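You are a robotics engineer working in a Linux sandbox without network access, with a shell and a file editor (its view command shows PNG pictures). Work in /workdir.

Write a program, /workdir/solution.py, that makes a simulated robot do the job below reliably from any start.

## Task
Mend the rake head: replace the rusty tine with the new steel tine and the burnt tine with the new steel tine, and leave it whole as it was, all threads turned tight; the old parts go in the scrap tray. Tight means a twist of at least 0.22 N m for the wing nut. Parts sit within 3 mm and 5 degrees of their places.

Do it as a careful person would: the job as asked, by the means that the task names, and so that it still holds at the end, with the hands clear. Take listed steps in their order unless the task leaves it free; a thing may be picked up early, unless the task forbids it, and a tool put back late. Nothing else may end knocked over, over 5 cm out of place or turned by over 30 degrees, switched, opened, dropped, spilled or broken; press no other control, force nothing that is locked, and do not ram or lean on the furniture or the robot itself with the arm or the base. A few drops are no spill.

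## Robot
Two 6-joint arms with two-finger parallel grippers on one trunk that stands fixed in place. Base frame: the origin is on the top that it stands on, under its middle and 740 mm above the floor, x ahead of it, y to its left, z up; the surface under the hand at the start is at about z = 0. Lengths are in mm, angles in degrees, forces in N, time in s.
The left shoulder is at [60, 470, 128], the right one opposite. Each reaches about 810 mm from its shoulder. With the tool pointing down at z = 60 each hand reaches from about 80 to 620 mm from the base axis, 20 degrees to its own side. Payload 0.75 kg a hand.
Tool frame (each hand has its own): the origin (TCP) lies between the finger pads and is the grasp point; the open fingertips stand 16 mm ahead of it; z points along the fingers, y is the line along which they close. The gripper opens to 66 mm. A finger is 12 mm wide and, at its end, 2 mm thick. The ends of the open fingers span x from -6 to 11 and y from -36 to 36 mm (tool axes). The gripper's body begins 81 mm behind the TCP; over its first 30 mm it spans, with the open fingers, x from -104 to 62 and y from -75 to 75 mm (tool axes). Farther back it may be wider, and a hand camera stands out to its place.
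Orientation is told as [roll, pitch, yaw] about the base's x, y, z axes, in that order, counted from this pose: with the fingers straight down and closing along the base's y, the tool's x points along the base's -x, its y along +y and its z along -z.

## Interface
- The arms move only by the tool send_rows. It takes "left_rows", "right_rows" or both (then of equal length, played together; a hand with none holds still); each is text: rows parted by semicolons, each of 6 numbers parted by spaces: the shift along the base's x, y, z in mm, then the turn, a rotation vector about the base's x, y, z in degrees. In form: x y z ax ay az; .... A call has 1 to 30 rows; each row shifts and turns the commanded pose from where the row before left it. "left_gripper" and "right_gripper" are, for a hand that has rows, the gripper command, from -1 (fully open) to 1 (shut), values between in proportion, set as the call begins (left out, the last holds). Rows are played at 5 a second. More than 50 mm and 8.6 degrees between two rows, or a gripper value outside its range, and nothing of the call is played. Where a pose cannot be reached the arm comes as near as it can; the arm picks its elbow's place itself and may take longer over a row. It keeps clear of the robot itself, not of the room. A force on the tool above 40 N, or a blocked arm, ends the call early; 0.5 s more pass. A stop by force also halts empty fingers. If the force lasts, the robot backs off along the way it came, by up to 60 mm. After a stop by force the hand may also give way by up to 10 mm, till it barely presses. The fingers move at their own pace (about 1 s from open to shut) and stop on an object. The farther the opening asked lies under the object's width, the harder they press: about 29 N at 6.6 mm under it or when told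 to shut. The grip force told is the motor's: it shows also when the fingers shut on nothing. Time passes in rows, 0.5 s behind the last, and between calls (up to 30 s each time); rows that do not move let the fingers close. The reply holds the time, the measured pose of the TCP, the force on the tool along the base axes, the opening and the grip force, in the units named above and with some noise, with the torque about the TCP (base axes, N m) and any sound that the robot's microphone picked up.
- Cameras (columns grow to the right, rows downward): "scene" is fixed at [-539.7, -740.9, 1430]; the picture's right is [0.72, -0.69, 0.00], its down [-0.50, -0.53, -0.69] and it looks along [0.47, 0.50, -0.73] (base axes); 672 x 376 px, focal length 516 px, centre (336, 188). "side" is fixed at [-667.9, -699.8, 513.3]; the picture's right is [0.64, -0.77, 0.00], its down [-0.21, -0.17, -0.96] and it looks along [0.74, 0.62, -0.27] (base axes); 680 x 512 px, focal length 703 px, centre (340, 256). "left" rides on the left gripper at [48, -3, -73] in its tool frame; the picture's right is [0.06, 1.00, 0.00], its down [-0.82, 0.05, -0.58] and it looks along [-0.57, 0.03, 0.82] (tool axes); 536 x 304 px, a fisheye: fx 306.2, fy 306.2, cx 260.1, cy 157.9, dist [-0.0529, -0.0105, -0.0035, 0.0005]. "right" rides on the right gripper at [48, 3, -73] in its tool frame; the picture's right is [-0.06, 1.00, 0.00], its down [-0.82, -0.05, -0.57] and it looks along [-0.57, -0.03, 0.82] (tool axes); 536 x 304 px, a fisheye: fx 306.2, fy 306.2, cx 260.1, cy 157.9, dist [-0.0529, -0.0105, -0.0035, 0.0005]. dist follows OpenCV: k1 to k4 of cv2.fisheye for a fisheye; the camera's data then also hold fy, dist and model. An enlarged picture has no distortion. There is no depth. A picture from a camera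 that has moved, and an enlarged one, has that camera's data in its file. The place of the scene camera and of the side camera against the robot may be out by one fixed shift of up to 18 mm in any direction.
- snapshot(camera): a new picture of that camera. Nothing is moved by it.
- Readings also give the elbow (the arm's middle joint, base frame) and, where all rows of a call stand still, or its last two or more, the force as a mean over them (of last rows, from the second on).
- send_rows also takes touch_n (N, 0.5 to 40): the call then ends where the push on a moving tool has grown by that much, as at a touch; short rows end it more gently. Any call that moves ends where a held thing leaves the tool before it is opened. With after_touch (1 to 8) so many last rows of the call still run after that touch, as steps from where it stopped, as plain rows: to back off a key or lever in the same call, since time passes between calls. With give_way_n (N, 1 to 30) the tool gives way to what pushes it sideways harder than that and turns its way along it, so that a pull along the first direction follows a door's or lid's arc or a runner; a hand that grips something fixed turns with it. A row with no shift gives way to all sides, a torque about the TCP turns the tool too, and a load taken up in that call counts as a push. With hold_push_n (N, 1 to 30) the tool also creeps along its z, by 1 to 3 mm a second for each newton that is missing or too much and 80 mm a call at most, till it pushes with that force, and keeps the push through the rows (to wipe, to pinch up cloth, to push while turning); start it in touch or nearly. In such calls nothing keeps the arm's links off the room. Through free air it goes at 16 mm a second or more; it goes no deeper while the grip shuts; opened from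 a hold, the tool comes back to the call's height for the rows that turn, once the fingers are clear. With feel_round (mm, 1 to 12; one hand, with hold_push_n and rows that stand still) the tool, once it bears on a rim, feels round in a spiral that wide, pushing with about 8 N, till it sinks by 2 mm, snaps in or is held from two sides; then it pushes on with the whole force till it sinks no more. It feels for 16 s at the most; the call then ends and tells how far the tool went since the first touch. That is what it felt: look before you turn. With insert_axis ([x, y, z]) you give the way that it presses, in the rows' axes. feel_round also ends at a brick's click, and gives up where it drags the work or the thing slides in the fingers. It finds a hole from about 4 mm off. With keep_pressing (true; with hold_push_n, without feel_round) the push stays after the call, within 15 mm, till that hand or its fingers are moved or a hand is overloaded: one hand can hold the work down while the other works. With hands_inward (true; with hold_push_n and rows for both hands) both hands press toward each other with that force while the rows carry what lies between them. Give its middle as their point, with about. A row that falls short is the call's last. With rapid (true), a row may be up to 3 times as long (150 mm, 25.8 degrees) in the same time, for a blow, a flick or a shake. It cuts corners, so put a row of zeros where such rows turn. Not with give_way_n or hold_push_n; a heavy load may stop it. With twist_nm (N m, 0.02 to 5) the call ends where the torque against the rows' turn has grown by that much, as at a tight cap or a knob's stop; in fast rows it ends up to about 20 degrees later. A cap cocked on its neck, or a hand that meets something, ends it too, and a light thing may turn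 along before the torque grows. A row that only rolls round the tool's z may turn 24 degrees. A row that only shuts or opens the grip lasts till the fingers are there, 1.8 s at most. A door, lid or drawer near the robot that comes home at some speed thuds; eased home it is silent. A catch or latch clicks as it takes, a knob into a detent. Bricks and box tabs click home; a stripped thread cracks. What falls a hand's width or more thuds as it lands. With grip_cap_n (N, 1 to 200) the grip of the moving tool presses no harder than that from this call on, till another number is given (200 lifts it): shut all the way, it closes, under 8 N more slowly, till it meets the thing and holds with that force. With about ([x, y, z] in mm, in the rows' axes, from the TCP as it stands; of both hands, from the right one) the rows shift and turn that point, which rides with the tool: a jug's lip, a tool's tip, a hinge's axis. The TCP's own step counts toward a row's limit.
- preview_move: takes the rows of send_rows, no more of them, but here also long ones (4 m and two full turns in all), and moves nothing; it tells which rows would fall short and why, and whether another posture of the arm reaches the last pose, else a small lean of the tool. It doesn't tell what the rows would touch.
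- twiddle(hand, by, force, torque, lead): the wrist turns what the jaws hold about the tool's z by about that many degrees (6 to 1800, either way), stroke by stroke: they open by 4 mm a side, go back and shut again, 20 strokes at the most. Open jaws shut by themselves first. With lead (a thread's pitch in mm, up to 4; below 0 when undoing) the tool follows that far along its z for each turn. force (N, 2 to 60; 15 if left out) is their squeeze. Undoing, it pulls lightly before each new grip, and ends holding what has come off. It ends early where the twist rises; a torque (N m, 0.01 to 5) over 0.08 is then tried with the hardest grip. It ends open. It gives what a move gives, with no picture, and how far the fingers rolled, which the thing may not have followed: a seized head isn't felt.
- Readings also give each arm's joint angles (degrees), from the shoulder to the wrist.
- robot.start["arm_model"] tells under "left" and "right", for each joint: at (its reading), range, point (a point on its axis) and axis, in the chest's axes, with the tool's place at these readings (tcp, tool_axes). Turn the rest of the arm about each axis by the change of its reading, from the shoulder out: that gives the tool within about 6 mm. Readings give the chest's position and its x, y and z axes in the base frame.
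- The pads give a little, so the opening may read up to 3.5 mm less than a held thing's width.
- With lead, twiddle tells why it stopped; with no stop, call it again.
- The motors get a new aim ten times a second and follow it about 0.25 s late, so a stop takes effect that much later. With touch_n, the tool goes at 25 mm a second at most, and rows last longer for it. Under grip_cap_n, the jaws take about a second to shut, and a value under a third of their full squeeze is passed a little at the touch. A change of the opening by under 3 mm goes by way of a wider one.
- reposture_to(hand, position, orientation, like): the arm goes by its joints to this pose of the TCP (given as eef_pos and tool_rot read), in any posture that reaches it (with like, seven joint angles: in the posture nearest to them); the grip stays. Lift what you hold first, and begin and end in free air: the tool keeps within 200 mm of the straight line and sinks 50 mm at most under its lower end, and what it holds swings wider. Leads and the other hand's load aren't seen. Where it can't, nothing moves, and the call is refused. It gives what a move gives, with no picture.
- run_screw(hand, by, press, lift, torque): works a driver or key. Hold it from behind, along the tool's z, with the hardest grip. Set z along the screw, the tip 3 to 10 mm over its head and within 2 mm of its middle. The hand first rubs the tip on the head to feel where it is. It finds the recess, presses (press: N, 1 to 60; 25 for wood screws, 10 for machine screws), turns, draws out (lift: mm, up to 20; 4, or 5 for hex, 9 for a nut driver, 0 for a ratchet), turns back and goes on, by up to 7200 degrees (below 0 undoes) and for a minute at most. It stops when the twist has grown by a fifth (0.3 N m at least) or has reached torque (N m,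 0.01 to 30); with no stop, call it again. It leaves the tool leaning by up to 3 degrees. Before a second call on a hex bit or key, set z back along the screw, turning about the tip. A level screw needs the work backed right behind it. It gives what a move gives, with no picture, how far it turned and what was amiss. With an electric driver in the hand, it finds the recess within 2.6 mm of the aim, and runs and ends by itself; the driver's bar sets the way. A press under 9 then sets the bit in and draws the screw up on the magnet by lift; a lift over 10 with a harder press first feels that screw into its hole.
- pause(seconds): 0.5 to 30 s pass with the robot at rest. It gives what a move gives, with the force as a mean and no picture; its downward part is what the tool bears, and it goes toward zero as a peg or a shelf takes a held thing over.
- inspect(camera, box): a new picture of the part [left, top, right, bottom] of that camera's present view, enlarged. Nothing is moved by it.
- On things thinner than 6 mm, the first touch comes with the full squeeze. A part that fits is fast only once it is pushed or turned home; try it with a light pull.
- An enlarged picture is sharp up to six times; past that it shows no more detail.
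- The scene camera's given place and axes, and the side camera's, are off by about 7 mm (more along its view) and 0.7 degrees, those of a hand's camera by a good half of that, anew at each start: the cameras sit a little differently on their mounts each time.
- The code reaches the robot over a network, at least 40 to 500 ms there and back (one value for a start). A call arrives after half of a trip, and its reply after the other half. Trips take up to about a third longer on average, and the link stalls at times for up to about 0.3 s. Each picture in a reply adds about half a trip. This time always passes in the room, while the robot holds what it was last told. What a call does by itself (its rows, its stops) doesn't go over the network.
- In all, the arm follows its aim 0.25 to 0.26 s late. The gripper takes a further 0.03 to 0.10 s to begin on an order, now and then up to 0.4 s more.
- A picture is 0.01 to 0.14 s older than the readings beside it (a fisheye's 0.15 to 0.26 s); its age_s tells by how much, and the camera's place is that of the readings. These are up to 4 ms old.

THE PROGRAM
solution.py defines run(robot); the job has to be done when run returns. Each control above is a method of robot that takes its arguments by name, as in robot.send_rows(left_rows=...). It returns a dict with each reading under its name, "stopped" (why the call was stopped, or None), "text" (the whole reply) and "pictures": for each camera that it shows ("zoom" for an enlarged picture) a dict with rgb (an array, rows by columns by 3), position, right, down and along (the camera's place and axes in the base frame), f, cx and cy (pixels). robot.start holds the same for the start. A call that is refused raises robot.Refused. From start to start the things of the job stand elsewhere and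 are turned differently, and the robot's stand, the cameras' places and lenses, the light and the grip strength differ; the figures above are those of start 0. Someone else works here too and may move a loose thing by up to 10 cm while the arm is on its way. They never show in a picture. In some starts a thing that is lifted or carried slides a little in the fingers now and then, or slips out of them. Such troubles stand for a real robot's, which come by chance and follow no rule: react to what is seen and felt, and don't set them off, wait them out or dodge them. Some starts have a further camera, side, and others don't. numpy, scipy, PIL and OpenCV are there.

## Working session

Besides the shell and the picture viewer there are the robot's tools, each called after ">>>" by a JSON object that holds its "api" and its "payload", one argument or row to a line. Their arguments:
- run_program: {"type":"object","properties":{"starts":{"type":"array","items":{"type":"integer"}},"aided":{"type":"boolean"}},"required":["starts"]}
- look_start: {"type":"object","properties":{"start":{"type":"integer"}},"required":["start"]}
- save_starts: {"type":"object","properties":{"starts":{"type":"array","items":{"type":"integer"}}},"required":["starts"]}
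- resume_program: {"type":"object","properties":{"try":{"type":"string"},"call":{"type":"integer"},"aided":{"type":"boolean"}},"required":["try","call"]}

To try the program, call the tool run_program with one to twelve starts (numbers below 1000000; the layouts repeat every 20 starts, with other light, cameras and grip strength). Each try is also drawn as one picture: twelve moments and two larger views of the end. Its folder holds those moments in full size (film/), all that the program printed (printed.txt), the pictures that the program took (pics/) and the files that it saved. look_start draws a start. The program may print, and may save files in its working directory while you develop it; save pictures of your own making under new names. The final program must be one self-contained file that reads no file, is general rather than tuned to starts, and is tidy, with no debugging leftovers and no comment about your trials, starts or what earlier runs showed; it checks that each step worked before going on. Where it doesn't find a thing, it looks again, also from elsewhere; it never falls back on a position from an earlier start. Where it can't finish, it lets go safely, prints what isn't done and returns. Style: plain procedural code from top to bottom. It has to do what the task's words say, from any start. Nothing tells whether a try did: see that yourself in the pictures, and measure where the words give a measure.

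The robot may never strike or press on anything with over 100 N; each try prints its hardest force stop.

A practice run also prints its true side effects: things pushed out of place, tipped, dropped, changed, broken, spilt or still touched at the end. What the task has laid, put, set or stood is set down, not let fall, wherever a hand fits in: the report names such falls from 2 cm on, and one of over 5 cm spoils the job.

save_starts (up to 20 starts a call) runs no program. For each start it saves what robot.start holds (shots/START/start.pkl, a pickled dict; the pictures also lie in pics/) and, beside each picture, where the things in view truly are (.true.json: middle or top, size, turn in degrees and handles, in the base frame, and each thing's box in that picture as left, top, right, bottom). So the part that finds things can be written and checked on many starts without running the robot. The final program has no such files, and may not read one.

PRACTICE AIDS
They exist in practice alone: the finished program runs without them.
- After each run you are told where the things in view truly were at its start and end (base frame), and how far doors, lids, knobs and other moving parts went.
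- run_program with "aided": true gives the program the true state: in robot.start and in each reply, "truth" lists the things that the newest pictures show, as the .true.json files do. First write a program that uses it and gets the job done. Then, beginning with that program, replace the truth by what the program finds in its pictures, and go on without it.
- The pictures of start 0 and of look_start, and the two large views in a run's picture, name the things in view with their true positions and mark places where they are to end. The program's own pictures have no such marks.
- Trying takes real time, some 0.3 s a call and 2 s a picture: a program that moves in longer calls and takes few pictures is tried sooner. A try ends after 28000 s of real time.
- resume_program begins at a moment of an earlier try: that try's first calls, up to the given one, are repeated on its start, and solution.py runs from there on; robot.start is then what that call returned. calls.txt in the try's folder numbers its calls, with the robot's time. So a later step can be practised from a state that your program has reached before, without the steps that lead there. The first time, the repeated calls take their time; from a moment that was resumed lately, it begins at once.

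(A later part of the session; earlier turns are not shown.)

```bash
cd /workdir; cat src/c_sight.py
```

```text
# ---------------------------------------------------------------- pictures

def lens_of(picture):
    return dict(f=picture['f'], centre=np.array([picture['cx'], picture['cy']]) - .5, dist=picture.get('dist'),
                size=np.array(picture['rgb'].shape[1::-1]))


def fisheye(angle, k):
    s = angle * angle
    return 1 + s * (k[0] + s * (k[1] + s * (k[2] + s * k[3])))


def project(view, points):
    q = apply(inverse(view['pose']), points)
    if view['dist'] is None:
        scale = 1 / np.maximum(q[..., 2], 1e-3)
    else:
        radius = norm(q[..., :2]) + 1e-9
        angle = np.arctan2(radius, q[..., 2])
        scale = np.where(angle < 1.35, angle * fisheye(angle, view['dist']), 100) / radius
    return q[..., :2] * (scale * view['f'])[..., None] + view['centre']


def rays(view, pixels):
    plane = (pixels - view['centre']) / view['f']
    if view['dist'] is not None:
        radius = angle = norm(plane) + 1e-9
        for _ in range(6):
            angle = np.minimum(radius / fisheye(angle, view['dist']), 1.5)
        plane = plane * (np.tan(angle) / radius)[..., None]
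    return unit(np.concatenate([plane, np.ones_like(plane[..., :1])], -1)) @ view['pose'][:3, :3].T


def sample(image, pixels):
    """The image at a two-dimensional array of pixel places; zero outside of it."""
    return cv2.remap(image, np.clip(pixels, -9, 9999).astype(np.float32), None, cv2.INTER_LINEAR)


def chroma(rgb):
    level = np.log(rgb + 6)
    return level[..., ::2] - level[..., 1:2]


def features(rgb):
    return np.concatenate([np.log(rgb.mean(-1, keepdims=True) + 20), chroma(rgb)], -1)


def view_of(hand, picture):
    set_read_pose(hand, camera_pose(picture) @ inverse(ARM[hand]['mount']), ARM[hand]['angles'])
    return dict(lens_of(picture), hand=hand, rgb=picture['rgb'].astype(np.float32), pose=pose_of(hand + ' camera'))


def take(hand, around=None, width=170):
    """A new picture from a hand: the whole view, or so many pixels round a point, enlarged."""
    if around is None:
        return view_of(hand, WORLD['robot'].snapshot(camera=hand)['pictures'][hand])
    lens = dict(ARM[hand]['lens'], pose=pose_of(hand + ' camera'))
    corner = np.clip(project(lens, around) - width / 2, 0, lens['size'] - width).astype(int).tolist()
    box = corner + [corner[0] + width, corner[1] + width]
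    return view_of(hand, WORLD['robot'].inspect(camera=hand, box=box)['pictures']['zoom'])


# ---------------------------------------------------------------- fitting the shapes to their edges

def solids(leave_out=()):
    """The boxes of the things, each lot with the transform that leads into its frame."""
    return {name: (inverse(pose_of(name)), thing['shape']['boxes'])
            for name, thing in THING.items() if len(thing['shape']['boxes']) and name not in leave_out and 'lost' not in thing}


def cast(bodies, origin, directions):
    """How far each ray goes among the bodies, the colour that it meets, and whether that faces up."""
    reach = np.where(directions[:, 2] < -1e-3, -origin[2] / np.minimum(directions[:, 2], -1e-3), np.inf)
    colour, level = np.where(reach < 900, TABLE, UNKNOWN), np.ones(len(reach), bool)
    for into, boxes in bodies:
        local = (directions @ into[:3, :3].T + 1e-9)[:, None]
        low, high = ((boxes[:, k::2] - apply(into, origin)) / local for k in (1, 2))
        faces, leave = np.minimum(low, high), np.maximum(low, high).min(-1)
        hits = np.where((leave > faces.max(-1)) & (faces.max(-1) > 0), faces.max(-1), np.inf)
        nearer, box = hits.min(1) < reach, hits.argmin(1)
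        colour = np.where(nearer, boxes[box, 0].astype(int), colour)
        level = np.where(nearer, faces[np.arange(len(box)), box].argmax(-1) == 2, level)
        reach = np.minimum(reach, hits.min(1))
    return reach, colour, level


def visible_edges(view, name, bodies):
    """The edge samples of a thing that should show, with the change of colour expected across each.

    Side faces take on the colour of what is near them, so they count against the table only.
    """
    pose, eye = pose_of(name), view['pose'][:3, 3]
    edges = THING[name]['shape'].get('tips', THING[name]['shape']['edges'])
    local, along, brightness = edges[:, :3], edges[:, 3:6] @ pose[:3, :3].T, edges[:, 6]
    points = apply(pose, local)
    pixels, distance = project(view, points), norm(points - eye)
    tangent = project(view, points + along / 2) - pixels
    keep = (pixels > 4).all(1) & (pixels < view['size'] - 5).all(1) & (norm(tangent) > .1 * view['f'] / distance)
    local, points, pixels, distance, brightness, tangent = (
        a[keep] for a in (local, points, pixels, distance, brightness, unit(tangent)))
    normal = tangent[:, ::-1] * [1, -1]
    others = [body for other, body in bodies.items() if other != name]
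    by_colour = brightness == 0
    keep = cast(others, eye, unit(points - eye))[0] > distance - .5
    keep &= ~by_colour | (cast(bodies.values(), eye, unit(points - eye))[0] > distance - .3)
    _, (far_a, a, b, far_b), level = zip(*(cast(bodies.values(), eye, rays(view, pixels + normal * s)) for s in (-3, -.3, .3, 3)))
    keep &= ~by_colour | ((a != b) & (a != UNKNOWN) & (b != UNKNOWN) & (a == far_a) & (b == far_b)
                          & ((a == TABLE) | (b == TABLE) | (level[1] & level[2])))
    change = np.column_stack([brightness, (CHROMA[b] - CHROMA[a]) * by_colour[:, None]])
    return [a[keep] for a in (local, pixels, tangent, normal, change)]


def match_edges(view, pixels, tangent, normal, change, reach):
    """Where each edge really lies, sought along its normal, and whether it was found."""
    steps = np.arange(-np.ceil(reach.max()) - 5, np.ceil(reach.max()) + 5.1, .5)
    line = pixels[:, None] + steps[None, :, None] * normal[:, None]
    profile = sum(sample(view['rgb'], line + k * tangent[:, None]) for k in (-1, 0, 1)) / 3
    smooth = gaussian_filter1d(profile, 1.5, axis=1)
    feature = features(smooth)
    rise, way = feature[:, 8:] - feature[:, :-8], unit(change)
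    strength = (rise * way[:, None]).sum(-1) - .7 * np.abs(np.cross(rise, way[:, None])[..., 0])
    strength = strength / norm(change)[:, None]
    score = np.tanh(strength) * np.exp(-.3 * (steps[4:-4] / reach[:, None]) ** 2)
    best = np.where(np.abs(steps[4:-4]) <= reach[:, None], score, -1).argmax(1).clip(2, len(steps) - 11)
    rows = np.arange(len(best))
    window = profile[rows[:, None], best[:, None] + np.arange(-2, 11)]
    a, b = window[:, :2].mean(1), window[:, -2:].mean(1)
    by_colour = change[:, 0] == 0
    axis = unit(np.where(by_colour[:, None], unit(b) - unit(a), b - a))
    contrast = ((b - a) * axis).sum(1)
    share = (((window - a[:, None]) * axis[:, None]).sum(-1) / np.maximum(contrast, 1e-3)[:, None]).clip(-.1, 1.1)
    offset = steps[best + 4] + (.5 - share.mean(1)) * 6.5
    found = (strength[rows, best] > .3) & (contrast > 4) & (~by_colour | (np.minimum(a.max(1), b.max(1)) > 35))
    return pixels + normal * offset[:, None], found


def linearise(view, name, local, normal):
    """The pixels of a thing's points, and how each number of the state moves them along the normals."""
    view['pose'], camera_effect = locate(view['hand'] + ' camera')
    pose, effect = locate(name)
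    points = apply(pose, local)
    pixels = project(view, points)
    slope = np.column_stack([((project(view, points + step / 100) - pixels) * normal).sum(1) * 100
                             for step in np.eye(3)])
    return pixels, np.hstack([slope, np.cross(points, slope) * RAD]) @ (effect - camera_effect), norm(slope)


def gain(slopes, weights):
    """The Kalman gain for measurements with these slopes and weights."""
    cov = WORLD['cov']
    return np.linalg.solve(np.eye(len(cov)) + cov @ ((slopes.T * weights) @ slopes), cov) @ (slopes.T * weights)


def learn(slopes, errors, weights):
    factor = gain(slopes, weights)
    cov = WORLD['cov'] - factor @ slopes @ WORLD['cov']
    WORLD.update(state=WORLD['state'] + factor @ errors, cov=(cov + cov.T) / 2)


def fit(view, names, needed=()):
    """Fits the named things to a picture. It is undone unless the needed ones were seen well.

    The errors along one edge go together, so the filter is told to grow less sure than their number suggests.
    """
    prior, share = WORLD['state'].copy(), {}
    for narrowing in (1, .6, .35, .2, .1, 0):
        view['pose'], bodies, matches = pose_of(view['hand'] + ' camera'), solids([view['hand'] + ' body', 'trunk']), {}
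        for name in names:
            local, pixels, tangent, normal, change = visible_edges(view, name, bodies)
            if len(local) >= 8:
                slopes = linearise(view, name, local, normal)[1]
                spread = np.sqrt(((slopes @ WORLD['cov']) * slopes).sum(1).clip(0))
                reach = 3 + narrowing * np.minimum(3 * spread, 45)
                seen, found = match_edges(view, pixels, tangent, normal, change, reach)
                matches[name] = local, normal, seen, found, reach
        for softness in (2, 3, 4, 6) if matches else ():
            parts = []
            for name, (local, normal, seen, found, reach) in matches.items():
                pixels, slopes, scale = linearise(view, name, local, normal)
                error, noise = ((seen - pixels) * normal).sum(1), np.hypot(.4, .15 * scale)
                width = np.maximum(reach / softness, 2 * noise)
                parts.append((slopes, error, found / (1 + (error / width) ** 2) ** 2 / (.4 * noise * width)))
                share[name] = np.mean(found & (np.abs(error) < 2 * noise))
            slopes, errors, weights = (np.concatenate(part) for part in zip(*parts))
            WORLD['state'] = prior + gain(slopes, weights) @ (errors + slopes @ (WORLD['state'] - prior))
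    view.update(share=share, matches=matches)
    good = bool(matches) and all(name in matches and share[name] > .45 for name in needed)
    if good:
        learn(slopes, 0 * errors, weights / 12)
    else:
        WORLD['state'] = prior
    view['pose'] = pose_of(view['hand'] + ' camera')
    return good


def beside_fingers(view):
    """1 where a picture is clear of the hand's own fingers, else 0."""
    grid = np.stack(np.meshgrid(*[np.arange(1.5, size, 4) for size in view['size']]), -1)
    reach, colour, _ = cast([solids()[view['hand'] + ' fingers']], view['pose'][:3, 3], rays(view, grid.reshape(-1, 2)))
    clear = ((colour != UNKNOWN) | (reach > 150)).reshape(grid.shape[:2]).astype(np.float32)
    return cv2.resize(cv2.erode(clear, np.ones((3, 3))), view['size'].tolist())


def pinpoint(view, form, start, spread, floor):
    """How well a small part's contour meets a picture, and at which pose within a spread round a start.

    Whatever of it is below the floor is taken as hidden.
    """
    contour, spread = form['contour'], np.array(spread, float)
    eye, draw = view['pose'][:3, 3], np.random.default_rng(0)
    scale = view['f'] / norm(start[:3, 3] - eye)
    clear = 1 if gripping(view['hand']) else beside_fingers(view)[..., None]
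    mean, width, shown = np.zeros(6), np.eye(6), 0.
    for blur in np.geomspace(.55 * scale, 1, 7).clip(1):
        image = features(cv2.GaussianBlur(view['rgb'], None, blur))
        slopes = [cv2.Sobel(image, -1, *way) * clear * blur / 8 for way in ((1, 0), (0, 1))]
        pose = start @ frame((mean * spread)[:3], rot((mean * spread)[3:]))
        points = apply(pose, contour[:, :3])
        facing = (contour[:, 6:9] @ pose[:3, :3].T * unit(eye - points)).sum(1)
        pixels = project(view, points)
        tangent = project(view, points + contour[:, 3:6] @ pose[:3, :3].T / 2) - pixels
        keep = (facing > contour[:, 9]) & (facing < contour[:, 10]) & (points[:, 2] > floor)
        keep &= (pixels > 2).all(1) & (pixels < view['size'] - 3).all(1)
        if keep.sum() < 12:
            return 0., start
        weight, (tx, ty) = norm(tangent[keep]), unit(tangent[keep]).T[..., None]
        trials = mean + draw.normal(size=(1200, 6)) @ width.T
        turns = Rotation.from_rotvec((trials * spread)[:, 3:], degrees=True).as_matrix()
        places = project(view, apply(start, contour[keep, :3] @ turns.swapaxes(1, 2) + (trials * spread)[:, None, :3]))
        gx, gy = (sample(slope, places) for slope in slopes)
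        strength = (norm(gx * ty - gy * tx) - norm(gx * tx + gy * ty)).clip(0)
        scores = strength / (strength + .04) @ weight / weight.sum()
        best = np.argsort(.002 * (trials ** 2).sum(1) - scores)[:40]
        width = np.linalg.cholesky(1.2 * np.cov(trials[best].T) + .1 * width @ width.T)
        mean, shown = trials[best].mean(0), scores[best].mean()
    return shown, start @ frame((mean * spread)[:3], rot((mean * spread)[3:]))


def spot(view, form, guesses, spread, floor=-1, enough=.52):
    """The pose at which a picture shows a small part, sought from one guess after another; or None."""
    score, pose = form['shows'], None
    for guess in guesses:
        score, pose = max((score, pose), pinpoint(view, form, guess, spread, floor), key=lambda trial: trial[0])
        if score > enough:
            break
    return pose


def see(view, name, guesses, spread, floor=-1, enough=.52):
    """Spots a part and notes it where it shows, on the same carrier; returns whether it does."""
    pose = spot(view, THING[name]['shape'], guesses, spread, floor, enough)
    if pose is not None:
        put(name, THING[name]['on'], pose)
    return pose is not None


def confirm(view, name, point, seen, depth=np.inf):
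    """Tells the filter where a point of a thing shows: well across the line of sight, to within a depth along it."""
    pose, effect = locate(name)
    axes = np.linalg.svd([seen - view['pose'][:3, 3]])[2]
    error = axes @ (seen - apply(pose, point))
    unsettle(view['hand'], .7 * norm(error[1:]))
    learn(axes @ jacobian(effect - locate(view['hand'] + ' camera')[1], seen)[:3], error, 1 / np.square([depth, .2, .2]))
    view['pose'] = pose_of(view['hand'] + ' camera')


def anchor(view, name, form, point, floor=-1):
    """Spots a stud, a hole or a head at a point of a thing and tells the filter; returns whether it shows."""
    pose = spot(view, form, [pose_of(name) @ frame(point)], [2.5, 2.5, 0, 0, 0, 0], floor)
    if pose is not None:
        confirm(view, name, point, pose[:3, 3])
    return pose is not None


def look(hand, needed=()):
    """Takes a picture and fits the wooden parts and the open fingers; view['good'] tells if the needed ones showed."""
    view, names = take(hand), [name for name in solids() if len(THING[name]['shape']['edges'])]
    view['good'] = fit(view, names + [hand + ' fingers'] * (not gripping(hand)), needed)
    return view


# ---------------------------------------------------------------- finding things from afar

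def colour_map(view, colour):
    """1 where a picture has the colour, -1 where it has another, 0 where it is too dark or the fingers hide it."""
    rgb = cv2.GaussianBlur(view['rgb'], None, 1)
    nearest = norm(chroma(rgb)[:, :, None] - CHROMA).argmin(-1)
    same = np.isin(nearest, {BROWN: [TAN, BROWN], RED: [RED, PINK]}.get(colour, colour))
    return np.where(rgb.max(-1) < 45, 0, 2 * same - 1).astype(np.float32) * beside_fingers(view)


def share_in(view, colour, points):
    """The share of these points that have a colour, of those that show."""
    evidence = sample(colour_map(view, colour), project(view, points)[None])
    return (evidence > .5).sum() / max((np.abs(evidence) > .5).sum(), len(points) / 5)


def oddities(view, tint):
    """Where something small of a tint stands out from a plain, level surface: its place, heading, length and width."""
    plain = cv2.medianBlur(view['rgb'].astype(np.uint8), 31).astype(np.float32)
    feature = features(cv2.GaussianBlur(view['rgb'], None, 1))
    odd = (norm(feature - features(plain)) > .2) & (norm((feature - tint[0]) / tint[1]) < 1) & (beside_fingers(view) > .5)
    labels, eye = cv2.connectedComponents(cv2.dilate(odd.astype(np.uint8), np.ones((4, 4))))[1][odd], view['pose'][:3, 3]
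    directions = rays(view, np.argwhere(odd)[:, ::-1])
    reach, colour, level = cast(solids([view['hand'] + ' body']).values(), eye, directions)
    for label in np.unique(labels):
        part = labels == label
        lying = part & (colour != UNKNOWN) & level
        if lying.sum() > max(8, part.sum() / 2):
            height = np.median(eye[2] + reach[lying] * directions[lying, 2])
            points = eye + directions[part] * ((height + 6 - eye[2]) / directions[part, 2:])
            _, sizes, axes = np.linalg.svd(points - points.mean(0), full_matrices=False)
            yield upright((*points.mean(0)[:2], height), np.arctan2(-axes[0, 0], axes[0, 1]) / RAD), *3.5 * sizes[:2] / part.sum() ** .5


def table_grid(height, step):
    x, y = np.meshgrid(np.arange(0, 600, step), np.arange(-700, 700, step), indexing='ij')
    return np.stack([x, y, np.full(x.shape, float(height))], -1)


def distance_to(bodies, points):
    """How far each point is from the nearest of the bodies."""
    least = np.full(points.shape[:-1], np.inf)
    for into, boxes in bodies:
        local = apply(into, points)[..., None, :]
        least = np.minimum(least, norm(np.maximum(boxes[:, 1::2] - local, local - boxes[:, 2::2]).clip(0)).min(-1))
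    return least


def search(view, name, form, yaws, step=4):
    """The upright pose on the table at which a shape's patches best meet a picture's colours, or None."""
    places = table_grid(0, step)
    scores = np.zeros((len(yaws), *places.shape[:2]), np.float32)
    others = solids([n for n in THING if carrier_of(n) in (name, *HANDS)])
    for weight, (colour, x0, x1, y0, y1, height) in zip((1, .25), form['patches']):
        evidence = sample(colour_map(view, colour), project(view, table_grid(height, step)))
        half = int(np.hypot(max(-x0, x1), max(-y0, y1)) + 20) // step
        cells = np.stack(np.meshgrid(*[np.arange(-half, half + 1) * step] * 2, [0], indexing='ij'), -1)[:, :, 0]
        for score, yaw in zip(scores, yaws):
            local = cells @ rot(UP * yaw)
            outside = np.maximum(np.array([x0, y0]) - local[..., :2], local[..., :2] - [x1, y1]).max(-1)
            inner, ring = outside < 0, (outside > step) & (outside < 18)
            kernel = (inner / inner.sum() - .7 * ring / ring.sum()).astype(np.float32)
            score += weight * cv2.filter2D(evidence, -1, kernel, borderType=cv2.BORDER_CONSTANT)
    scores[:, distance_to(others.values(), places) < 25] = -1
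    turn, i, j = np.unravel_index(scores.argmax(), scores.shape)
    return upright(places[i, j], yaws[turn]) if scores.max() > form['shows'] else None


def carrier_of(name):
    """The hand or the thing on the table that a thing rests on in the end."""
    return name if name in HANDS or THING[name]['on'] is None else carrier_of(THING[name]['on'])


def sighted(view, name, seen):
    """Tells the filter that a picture shows a thing at about this place and heading."""
    pose, effect = locate(name)
    slopes = jacobian(effect - locate(view['hand'] + ' camera')[1], pose[:3, 3])[[0, 1, 5]]
    learn(slopes, gap(pose, seen)[[0, 1, 5]], 1 / np.square([6, 6, 2]))
    view['pose'] = pose_of(view['hand'] + ' camera')


def find_fingers(view):
    """Finds where a camera really sits on its hand, from the dark tips of the fingers; returns whether they show."""
    before, name, slot = memory(), view['hand'] + ' fingers', THING[view['hand'] + ' mount']['slot'][:3]
    local, _, _, normal, change = visible_edges(view, name, {})
    grid = np.meshgrid(np.arange(-14, 14, .8), np.arange(-14, 14, .8), np.arange(-24, 24, 2))
    shifts = np.stack(grid, -1).reshape(-1, 3) @ ARM[view['hand']]['mount'][:3, :3].T
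    pixels = project(view, apply(pose_of(name), local - shifts[:, None]))
    level = features(cv2.GaussianBlur(view['rgb'], None, 1))[..., 0]
    rise = (sample(level, pixels + 2 * normal) - sample(level, pixels - 2 * normal)) / change[:, 0]
    learn(np.eye(len(WORLD['state']))[slot], shifts[np.tanh(rise).mean(1).argmax()], np.full(3, 2.))
    if fit(view, [name], [name]) and view['share'][name] > .75:
        return True
    recall(before)
    return False


def best_fit(view, names, guesses):
    """Fits things from each of several guesses at the first one's pose; keeps the best, if any is good."""
    before = memory()
    score, belief = .6, before
    for guess in guesses:
        sighted(view, names[0], guess)
        if fit(view, names, names[:1]) and view['share'][names[0]] > score:
            score, belief = view['share'][names[0]], memory()
        recall(before)
        if score > .88:
            break
    recall(belief)
    view['pose'] = pose_of(view['hand'] + ' camera')
    return belief is not before
```

```bash
cd /workdir; cat src/e_bearings.py
```

```text
# ---------------------------------------------------------------- getting one's bearings

def side_of(hand):
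    return np.sign(ARM[hand]['points'][0][1])


def other(hand):
    return HANDS[1 - HANDS.index(hand)]


def nearest_hand(point):
    return min(HANDS, key=lambda hand: norm((point - ARM[hand]['points'][0])[:2]))


def on_rake(y, z):
    return apply(pose_of('rake'), (0, y, z))


def pointing_down(position, yaw=0., lean=0.):
    """A pose of the tool; its wrist may lean to the camera's side."""
    return upright(position, yaw) @ frame(rotation=rot((0, -lean, 0)) @ DOWN)


def heading(direction):
    return np.arctan2(direction[1], direction[0]) / RAD


def stand_aside(hand):
    """Takes a hand up to its own side, out of the other's way."""
    goal = pointing_down((260, 340 * side_of(hand), 290))
    if norm(gap(pose_of(hand), goal)[:3]) > 30:
        travel(hand, goal)


def lookouts(hand):
    """Views of the table from one high place after another."""
    for x, y, yaw in ((235, 230, 0), (235, 120, 0), (260, 400, 0), (280, 300, -90), (280, 250, 90), (330, 250, 180)):
        if y < 200:
            stand_aside(other(hand))
        travel(hand, pointing_down((x, y * side_of(hand), 315), yaw * side_of(hand)))
        yield take(hand)


def look_down_on(hand, point, height):
    """A picture from above a point, or from as near to that as the hand gets."""
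    stand_aside(other(hand))
    places = table_grid(height, 20).reshape(-1, 3)
    poses = map(pointing_down, places[norm(places - point + (25, 0, 0)).argsort()])
    travel(hand, next(pose for pose in poses if room_at(hand, pose, ()) > 20 and posture_for(hand, raised(pose, 10)) is not None))
    return look(hand)


def find_rake(view):
    """Finds the whole rake on its stand in a hand's picture, and with it the errors of that hand."""
    before, seen = memory(), search(view, 'stand', STAND, np.arange(-180, 180, 3))
    if seen is not None and 'stand' not in THING:
        note('stand', STAND, None, seen, [50, 50, 0, 0, 0, 20])
        note('rake', RAKE, 'stand', frame(), [.7, .7, .1, 0, 0, .1])
        note('strip', STRIP, 'rake', frame(UP * STRIP_SEAT), [.4, .4, .1, 0, 0, .1])
        for y in STUDS:
            note(('nut', y), NUT, 'rake', frame((0, y, NUT_SEAT)), [0, 0, .3, 0, 0, 0])
    if seen is not None and best_fit(view, ['stand', 'rake', 'strip'], [seen @ frame((0, y, 0)) for y in (0, -16, 16, -32, 32)]):
        return True
    recall(before)
    return False


def find_block(view):
    before, seen = memory(), search(view, 'block', BLOCK, np.arange(-45, 45, 6))
    if seen is not None:
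        note('block', BLOCK, None, seen, [50, 50, 0, 0, 0, 90])
        if best_fit(view, ['block'], [seen @ upright((0, 0, 0), yaw) for yaw in (0, 90, -15, 15, 75, 105)]):
            return True
    recall(before)
    return False


def find_tray(view):
    seen = search(view, 'tray', TRAY, np.arange(-45, 45, 5))
    if seen is not None:
        note('tray', TRAY, None, seen)
    return seen is not None


def find_others(view):
    """Looks for the tray and the block of new tines, as far as they are still missing; returns whether both are known."""
    return all(['tray' in THING or find_tray(view), 'block' in THING or find_block(view)])


def survey():
    """Finds the rake with each hand's camera, and the tray and the block with either."""
    for hand in HANDS:
        view = next((view for view in lookouts(hand) if find_fingers(view) and find_rake(view)), None)
        require(view, 'the %s hand does not see the rake' % hand)
        known = find_others(view)
    for hand in HANDS:
        known = known or any(fit(view, ['stand', 'rake', 'strip']) and find_others(view) for view in lookouts(hand))
    require(known, 'the scrap tray or the new tines are not to be seen')


def views_round(point):
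    """Pictures of a point, of what is before and behind it, and then of the whole table."""
    nearest = nearest_hand(point)
    for ahead in (-40, -165, 85):
        yield look_down_on(nearest, point + (ahead, 0, 0), 290)
    for hand in (nearest, other(nearest)):
        for view in lookouts(hand):
            fit(view, ['stand', 'rake'])
            yield view


def lying_matches(view, form, tint, last):
    """Score and pose of what looks like a lying part in a picture, near to where it was last.

    What is far from there counts for less, and so does a place that was tried before.
    """
    length, spread = np.ptp(form['hull'], axis=0).max(), [3, 3, 3, 3, 3, 6]
    places = [place for place, long, wide in oddities(view, tint)
              if .45 < long / length < 1.6 and 5.5 < wide < 34 and 0 < place[0, 3] < 600]
    for place in sorted(places, key=lambda place: norm((place[:3, 3] - last)[:2]))[:4]:
        closer = take(view['hand'], place[:3, 3], int(length) + 30)
        pose = spot(closer, form, [place @ rest for rest in form['rests']], spread, enough=.62)
        if pose is not None:
            score, pose = pinpoint(closer, form, pose, spread, -1)
            tries = sum(norm(pose[:3, 3] - find) < 25 for find in WORLD['finds'])
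            yield score - .07 * tries - norm((place[:3, 3] - last)[:2]) / 4000, pose


def find_again(name, tint, seats):
    """Finds a lost nut or tine: in the seat (carrier, poses, floor) that it was over, or lying somewhere."""
    form, last, matches = THING[name]['shape'], pose_of(name)[:3, 3], []
    grip(66, *HANDS)
    for on, poses, floor in seats:
        place = (pose_of(on) @ poses[0])[:3, 3]
        if norm((place - last)[:2]) < 20:
            hand = nearest_hand(place)
            look_down_on(hand, place, 235)
            view = take(hand, place)
            pose = spot(view, form, [pose_of(on) @ pose for pose in poses], [2.5, 2.5, 1, 1.5, 1.5, 10], floor)
            if pose is not None:
                seen = inverse(pose_of(on)) @ pose
                return note(name, form, on, upright((*poses[0][:2, 3], seen[2, 3]), yaw_of(seen)))
    for count, view in enumerate(views_round(last)):
        matches += lying_matches(view, form, tint, last)
        if any(score > .54 - .01 * count for score, _ in matches):
            break
    require(matches, 'a part is nowhere to be seen')
    pose = max(matches, key=lambda match: match[0])[1]
    WORLD['finds'].append(pose[:3, 3])
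    put(name, None, pose)


# ---------------------------------------------------------------- holding things

PINCH = np.array([2.8, 0, 11])  # the point of the tool at which the very tips of the fingers hold a thing
LEANS = (0, 25, 45)             # at which a hand may come at a loose part


def opening_of(hand):
    return reading_of(hand, 'gripper_width')


def holds(hand, form):
    return abs(opening_of(hand) - form['grip']) < 2.8 and gripping(hand)


def carried_by(hand):
    return [name for name, thing in THING.items() if thing['on'] == hand and 'grip' in thing['shape']]


def expect(name, seen, complaint):
    """Gives a thing up for lost unless it was seen."""
    if not seen:
        lose(name)
    require(seen, complaint)


def pitch_of(held):
    """The lean of the tool at which a part that it holds like this stands upright."""
    return np.arctan2(-held[0, 2], -held[2, 2]) / RAD


def pitched(pose, height, pitches):
    """A held part's pose, and that pose as it would be after swinging about the line between the jaws."""
    pivot = apply(pose, UP * height)
    return [frame(pivot, rot((0, pitch, 0))) @ frame(-pivot) @ pose for pitch in pitches]


def in_hand(hand, name):
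    return inverse(pose_of(hand)) @ pose_of(name)


def carried_to(hand, name, goal):
    """The tool's pose that puts the thing in the hand at a goal."""
    return goal @ inverse(in_hand(hand, name))


def nearest_pose(hand, poses):
    return min(poses, key=lambda pose: norm(gap(pose_of(hand), pose)[3:]))


def room_at(hand, pose, leave_out):
    """How far a hand and its load would be from all things at a pose."""
    bodies = obstacles(hand, [*leave_out, other(hand) + ' body', other(hand) + ' fingers'])
    return distance_to(bodies, apply(pose, load_of(hand))).min()


def best_pose(hand, poses, leave_out=(), clear=40):
    """Of some poses for the tool, the one with room round it for which the wrist rolls least, or None."""
    ranked = [(min(20, room_at(hand, pose, leave_out)) - abs(angles[5]) / 90, k) for k, pose in enumerate(poses)
              if (angles := posture_for(hand, pose)) is not None and posture_for(hand, backed(pose, clear)) is not None]
    return poses[max(ranked)[1]] if ranked else None


def choose_grasp(hands, grasps, opening, leave_out=()):
    """A hand and a grasp not yet tried: from the first pair of grasps with room, else the roomiest of all; or None."""
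    grip(opening, *hands)
    room = lambda hand, grasp: min(room_at(hand, pose, leave_out) for pose in (raised(grasp, 4), backed(grasp, 30), backed(grasp, 60)))
    fresh = lambda hand, grasp: all(by != hand or norm(gap(grasp, tried)) > 15 for by, tried in WORLD['grasps'])
    usable = lambda hand, pair: [grasp for grasp in pair if fresh(hand, grasp) and room(hand, grasp) > 1.5]
    options = [(hand, grasp) for hand in hands for pair in zip(grasps[::2], grasps[1::2])
               if (grasp := best_pose(hand, usable(hand, pair), leave_out, 110)) is not None]
    if not options:
        return None
    WORLD['grasps'].append(max(options, key=lambda option: min(5, room(*option))))
    return WORLD['grasps'][-1]


def grasp_for(hands, name, grasps, opening):
    """The hand and the grasp for a loose part. One that has none, or was missed twice, is fished out instead."""
    misses = sum(norm(gap(grasps[0], tried)[:3]) < 25 for _, tried in WORLD['grasps'])
    choice = misses < 2 and choose_grasp(hands, grasps, opening, [name])
    if not choice:
        fish_out(name)
    require(choice, 'a part had to be moved into the open')
    return choice


def close_on(hand, name, held):
    """Shuts the jaws on a part that is then held at this pose."""
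    grip(0, hand)
    expect(name, holds(hand, THING[name]['shape']), 'the jaws missed a part')
    note(name, THING[name]['shape'], hand, held)
    WORLD['grasps'].clear()


def fish_out(name):
    """Takes a part in any way for which there is room, and puts it down in the open."""
    pose, form = pose_of(name), THING[name]['shape']
    height = apply(pose, form['contour'][:, :3])[:, 2].min() + 6.5
    grasps = [pointing_down((*apply(pose, UP * waist)[:2], height + abs(lean) / 16), heading(pose[:, 2]) + yaw + flip, lean)
              @ frame((0, aside, 0) - PINCH) for lean in (*LEANS, -25) for waist in form['waists']
              for yaw in (0, 30, -30, 60, -60) for aside in (0, 16, -16) for flip in (0, 180)]
    choice = choose_grasp(HANDS, grasps, 54)
    expect(name, choice, 'a part lies out of reach')
    hand, grasp = choice
    stand_aside(other(hand))
    travel(hand, backed(grasp, 50))
    expect(name, see(look(hand), name, [pose], [3, 3, 3, 3, 3, 6]), 'a part is not where it lay')
    grasp = frame(gap(pose, pose_of(name))[:3]) @ grasp
    settle({hand: backed(grasp, 22)}, PINCH, 1.2)
    move({hand: grasp}, speed=4)
    grip(0, hand)
    put(name, hand, pose)
    move({hand: backed(pose_of(hand), 70)}, speed=7)
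    if opening_of(hand) > 3:
        lower_and_release(hand)
    lose(name)


def lower_and_release(hand):
    """Puts whatever a hand has got hold of in an unknown way down on the table."""
    place = parking_place(hand, pose_of(hand)[:3, 3])
    tool = best_pose(hand, [pointing_down(place + UP * 20, yaw) for yaw in range(0, 360, 30)], clear=110)
    require(tool is not None, 'there is no room to put a part down')
    travel(hand, raised(tool, 110))
    move({hand: tool}, speed=5, touch_n=15)
    grip(66, hand)


def parking_place(hand, near):
    """A spot of the table before the rake with room for a part and, higher up, for the hand."""
    bodies = [*obstacles(hand, [other(hand) + ' body', other(hand) + ' fingers']), (inverse(strip_place()), STRIP['boxes'])]
    places = table_grid(0, 15).reshape(-1, 3)
    span = norm((places - ARM[hand]['points'][0])[:, :2])
    places = places[(span > 215) & (span < 470) & (places[:, 0] > 40) & (places[:, 0] < pose_of('stand')[0, 3] - 60)
                    & (np.abs(places[:, 1]) < 400)]
    room = np.minimum(distance_to(bodies, places) - 55, distance_to(bodies, places + UP * 125) - 125).clip(max=0)
    return places[(room - .02 * norm(places - near)).argmax()]


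def strip_place():
    """Where the keeper strip is to lie meanwhile: alongside the rake and midway between the arms."""
    stand = pose_of('stand')
    return upright(apply(stand, (-125, inverse(stand)[1, 3], 0)), yaw_of(stand))
```

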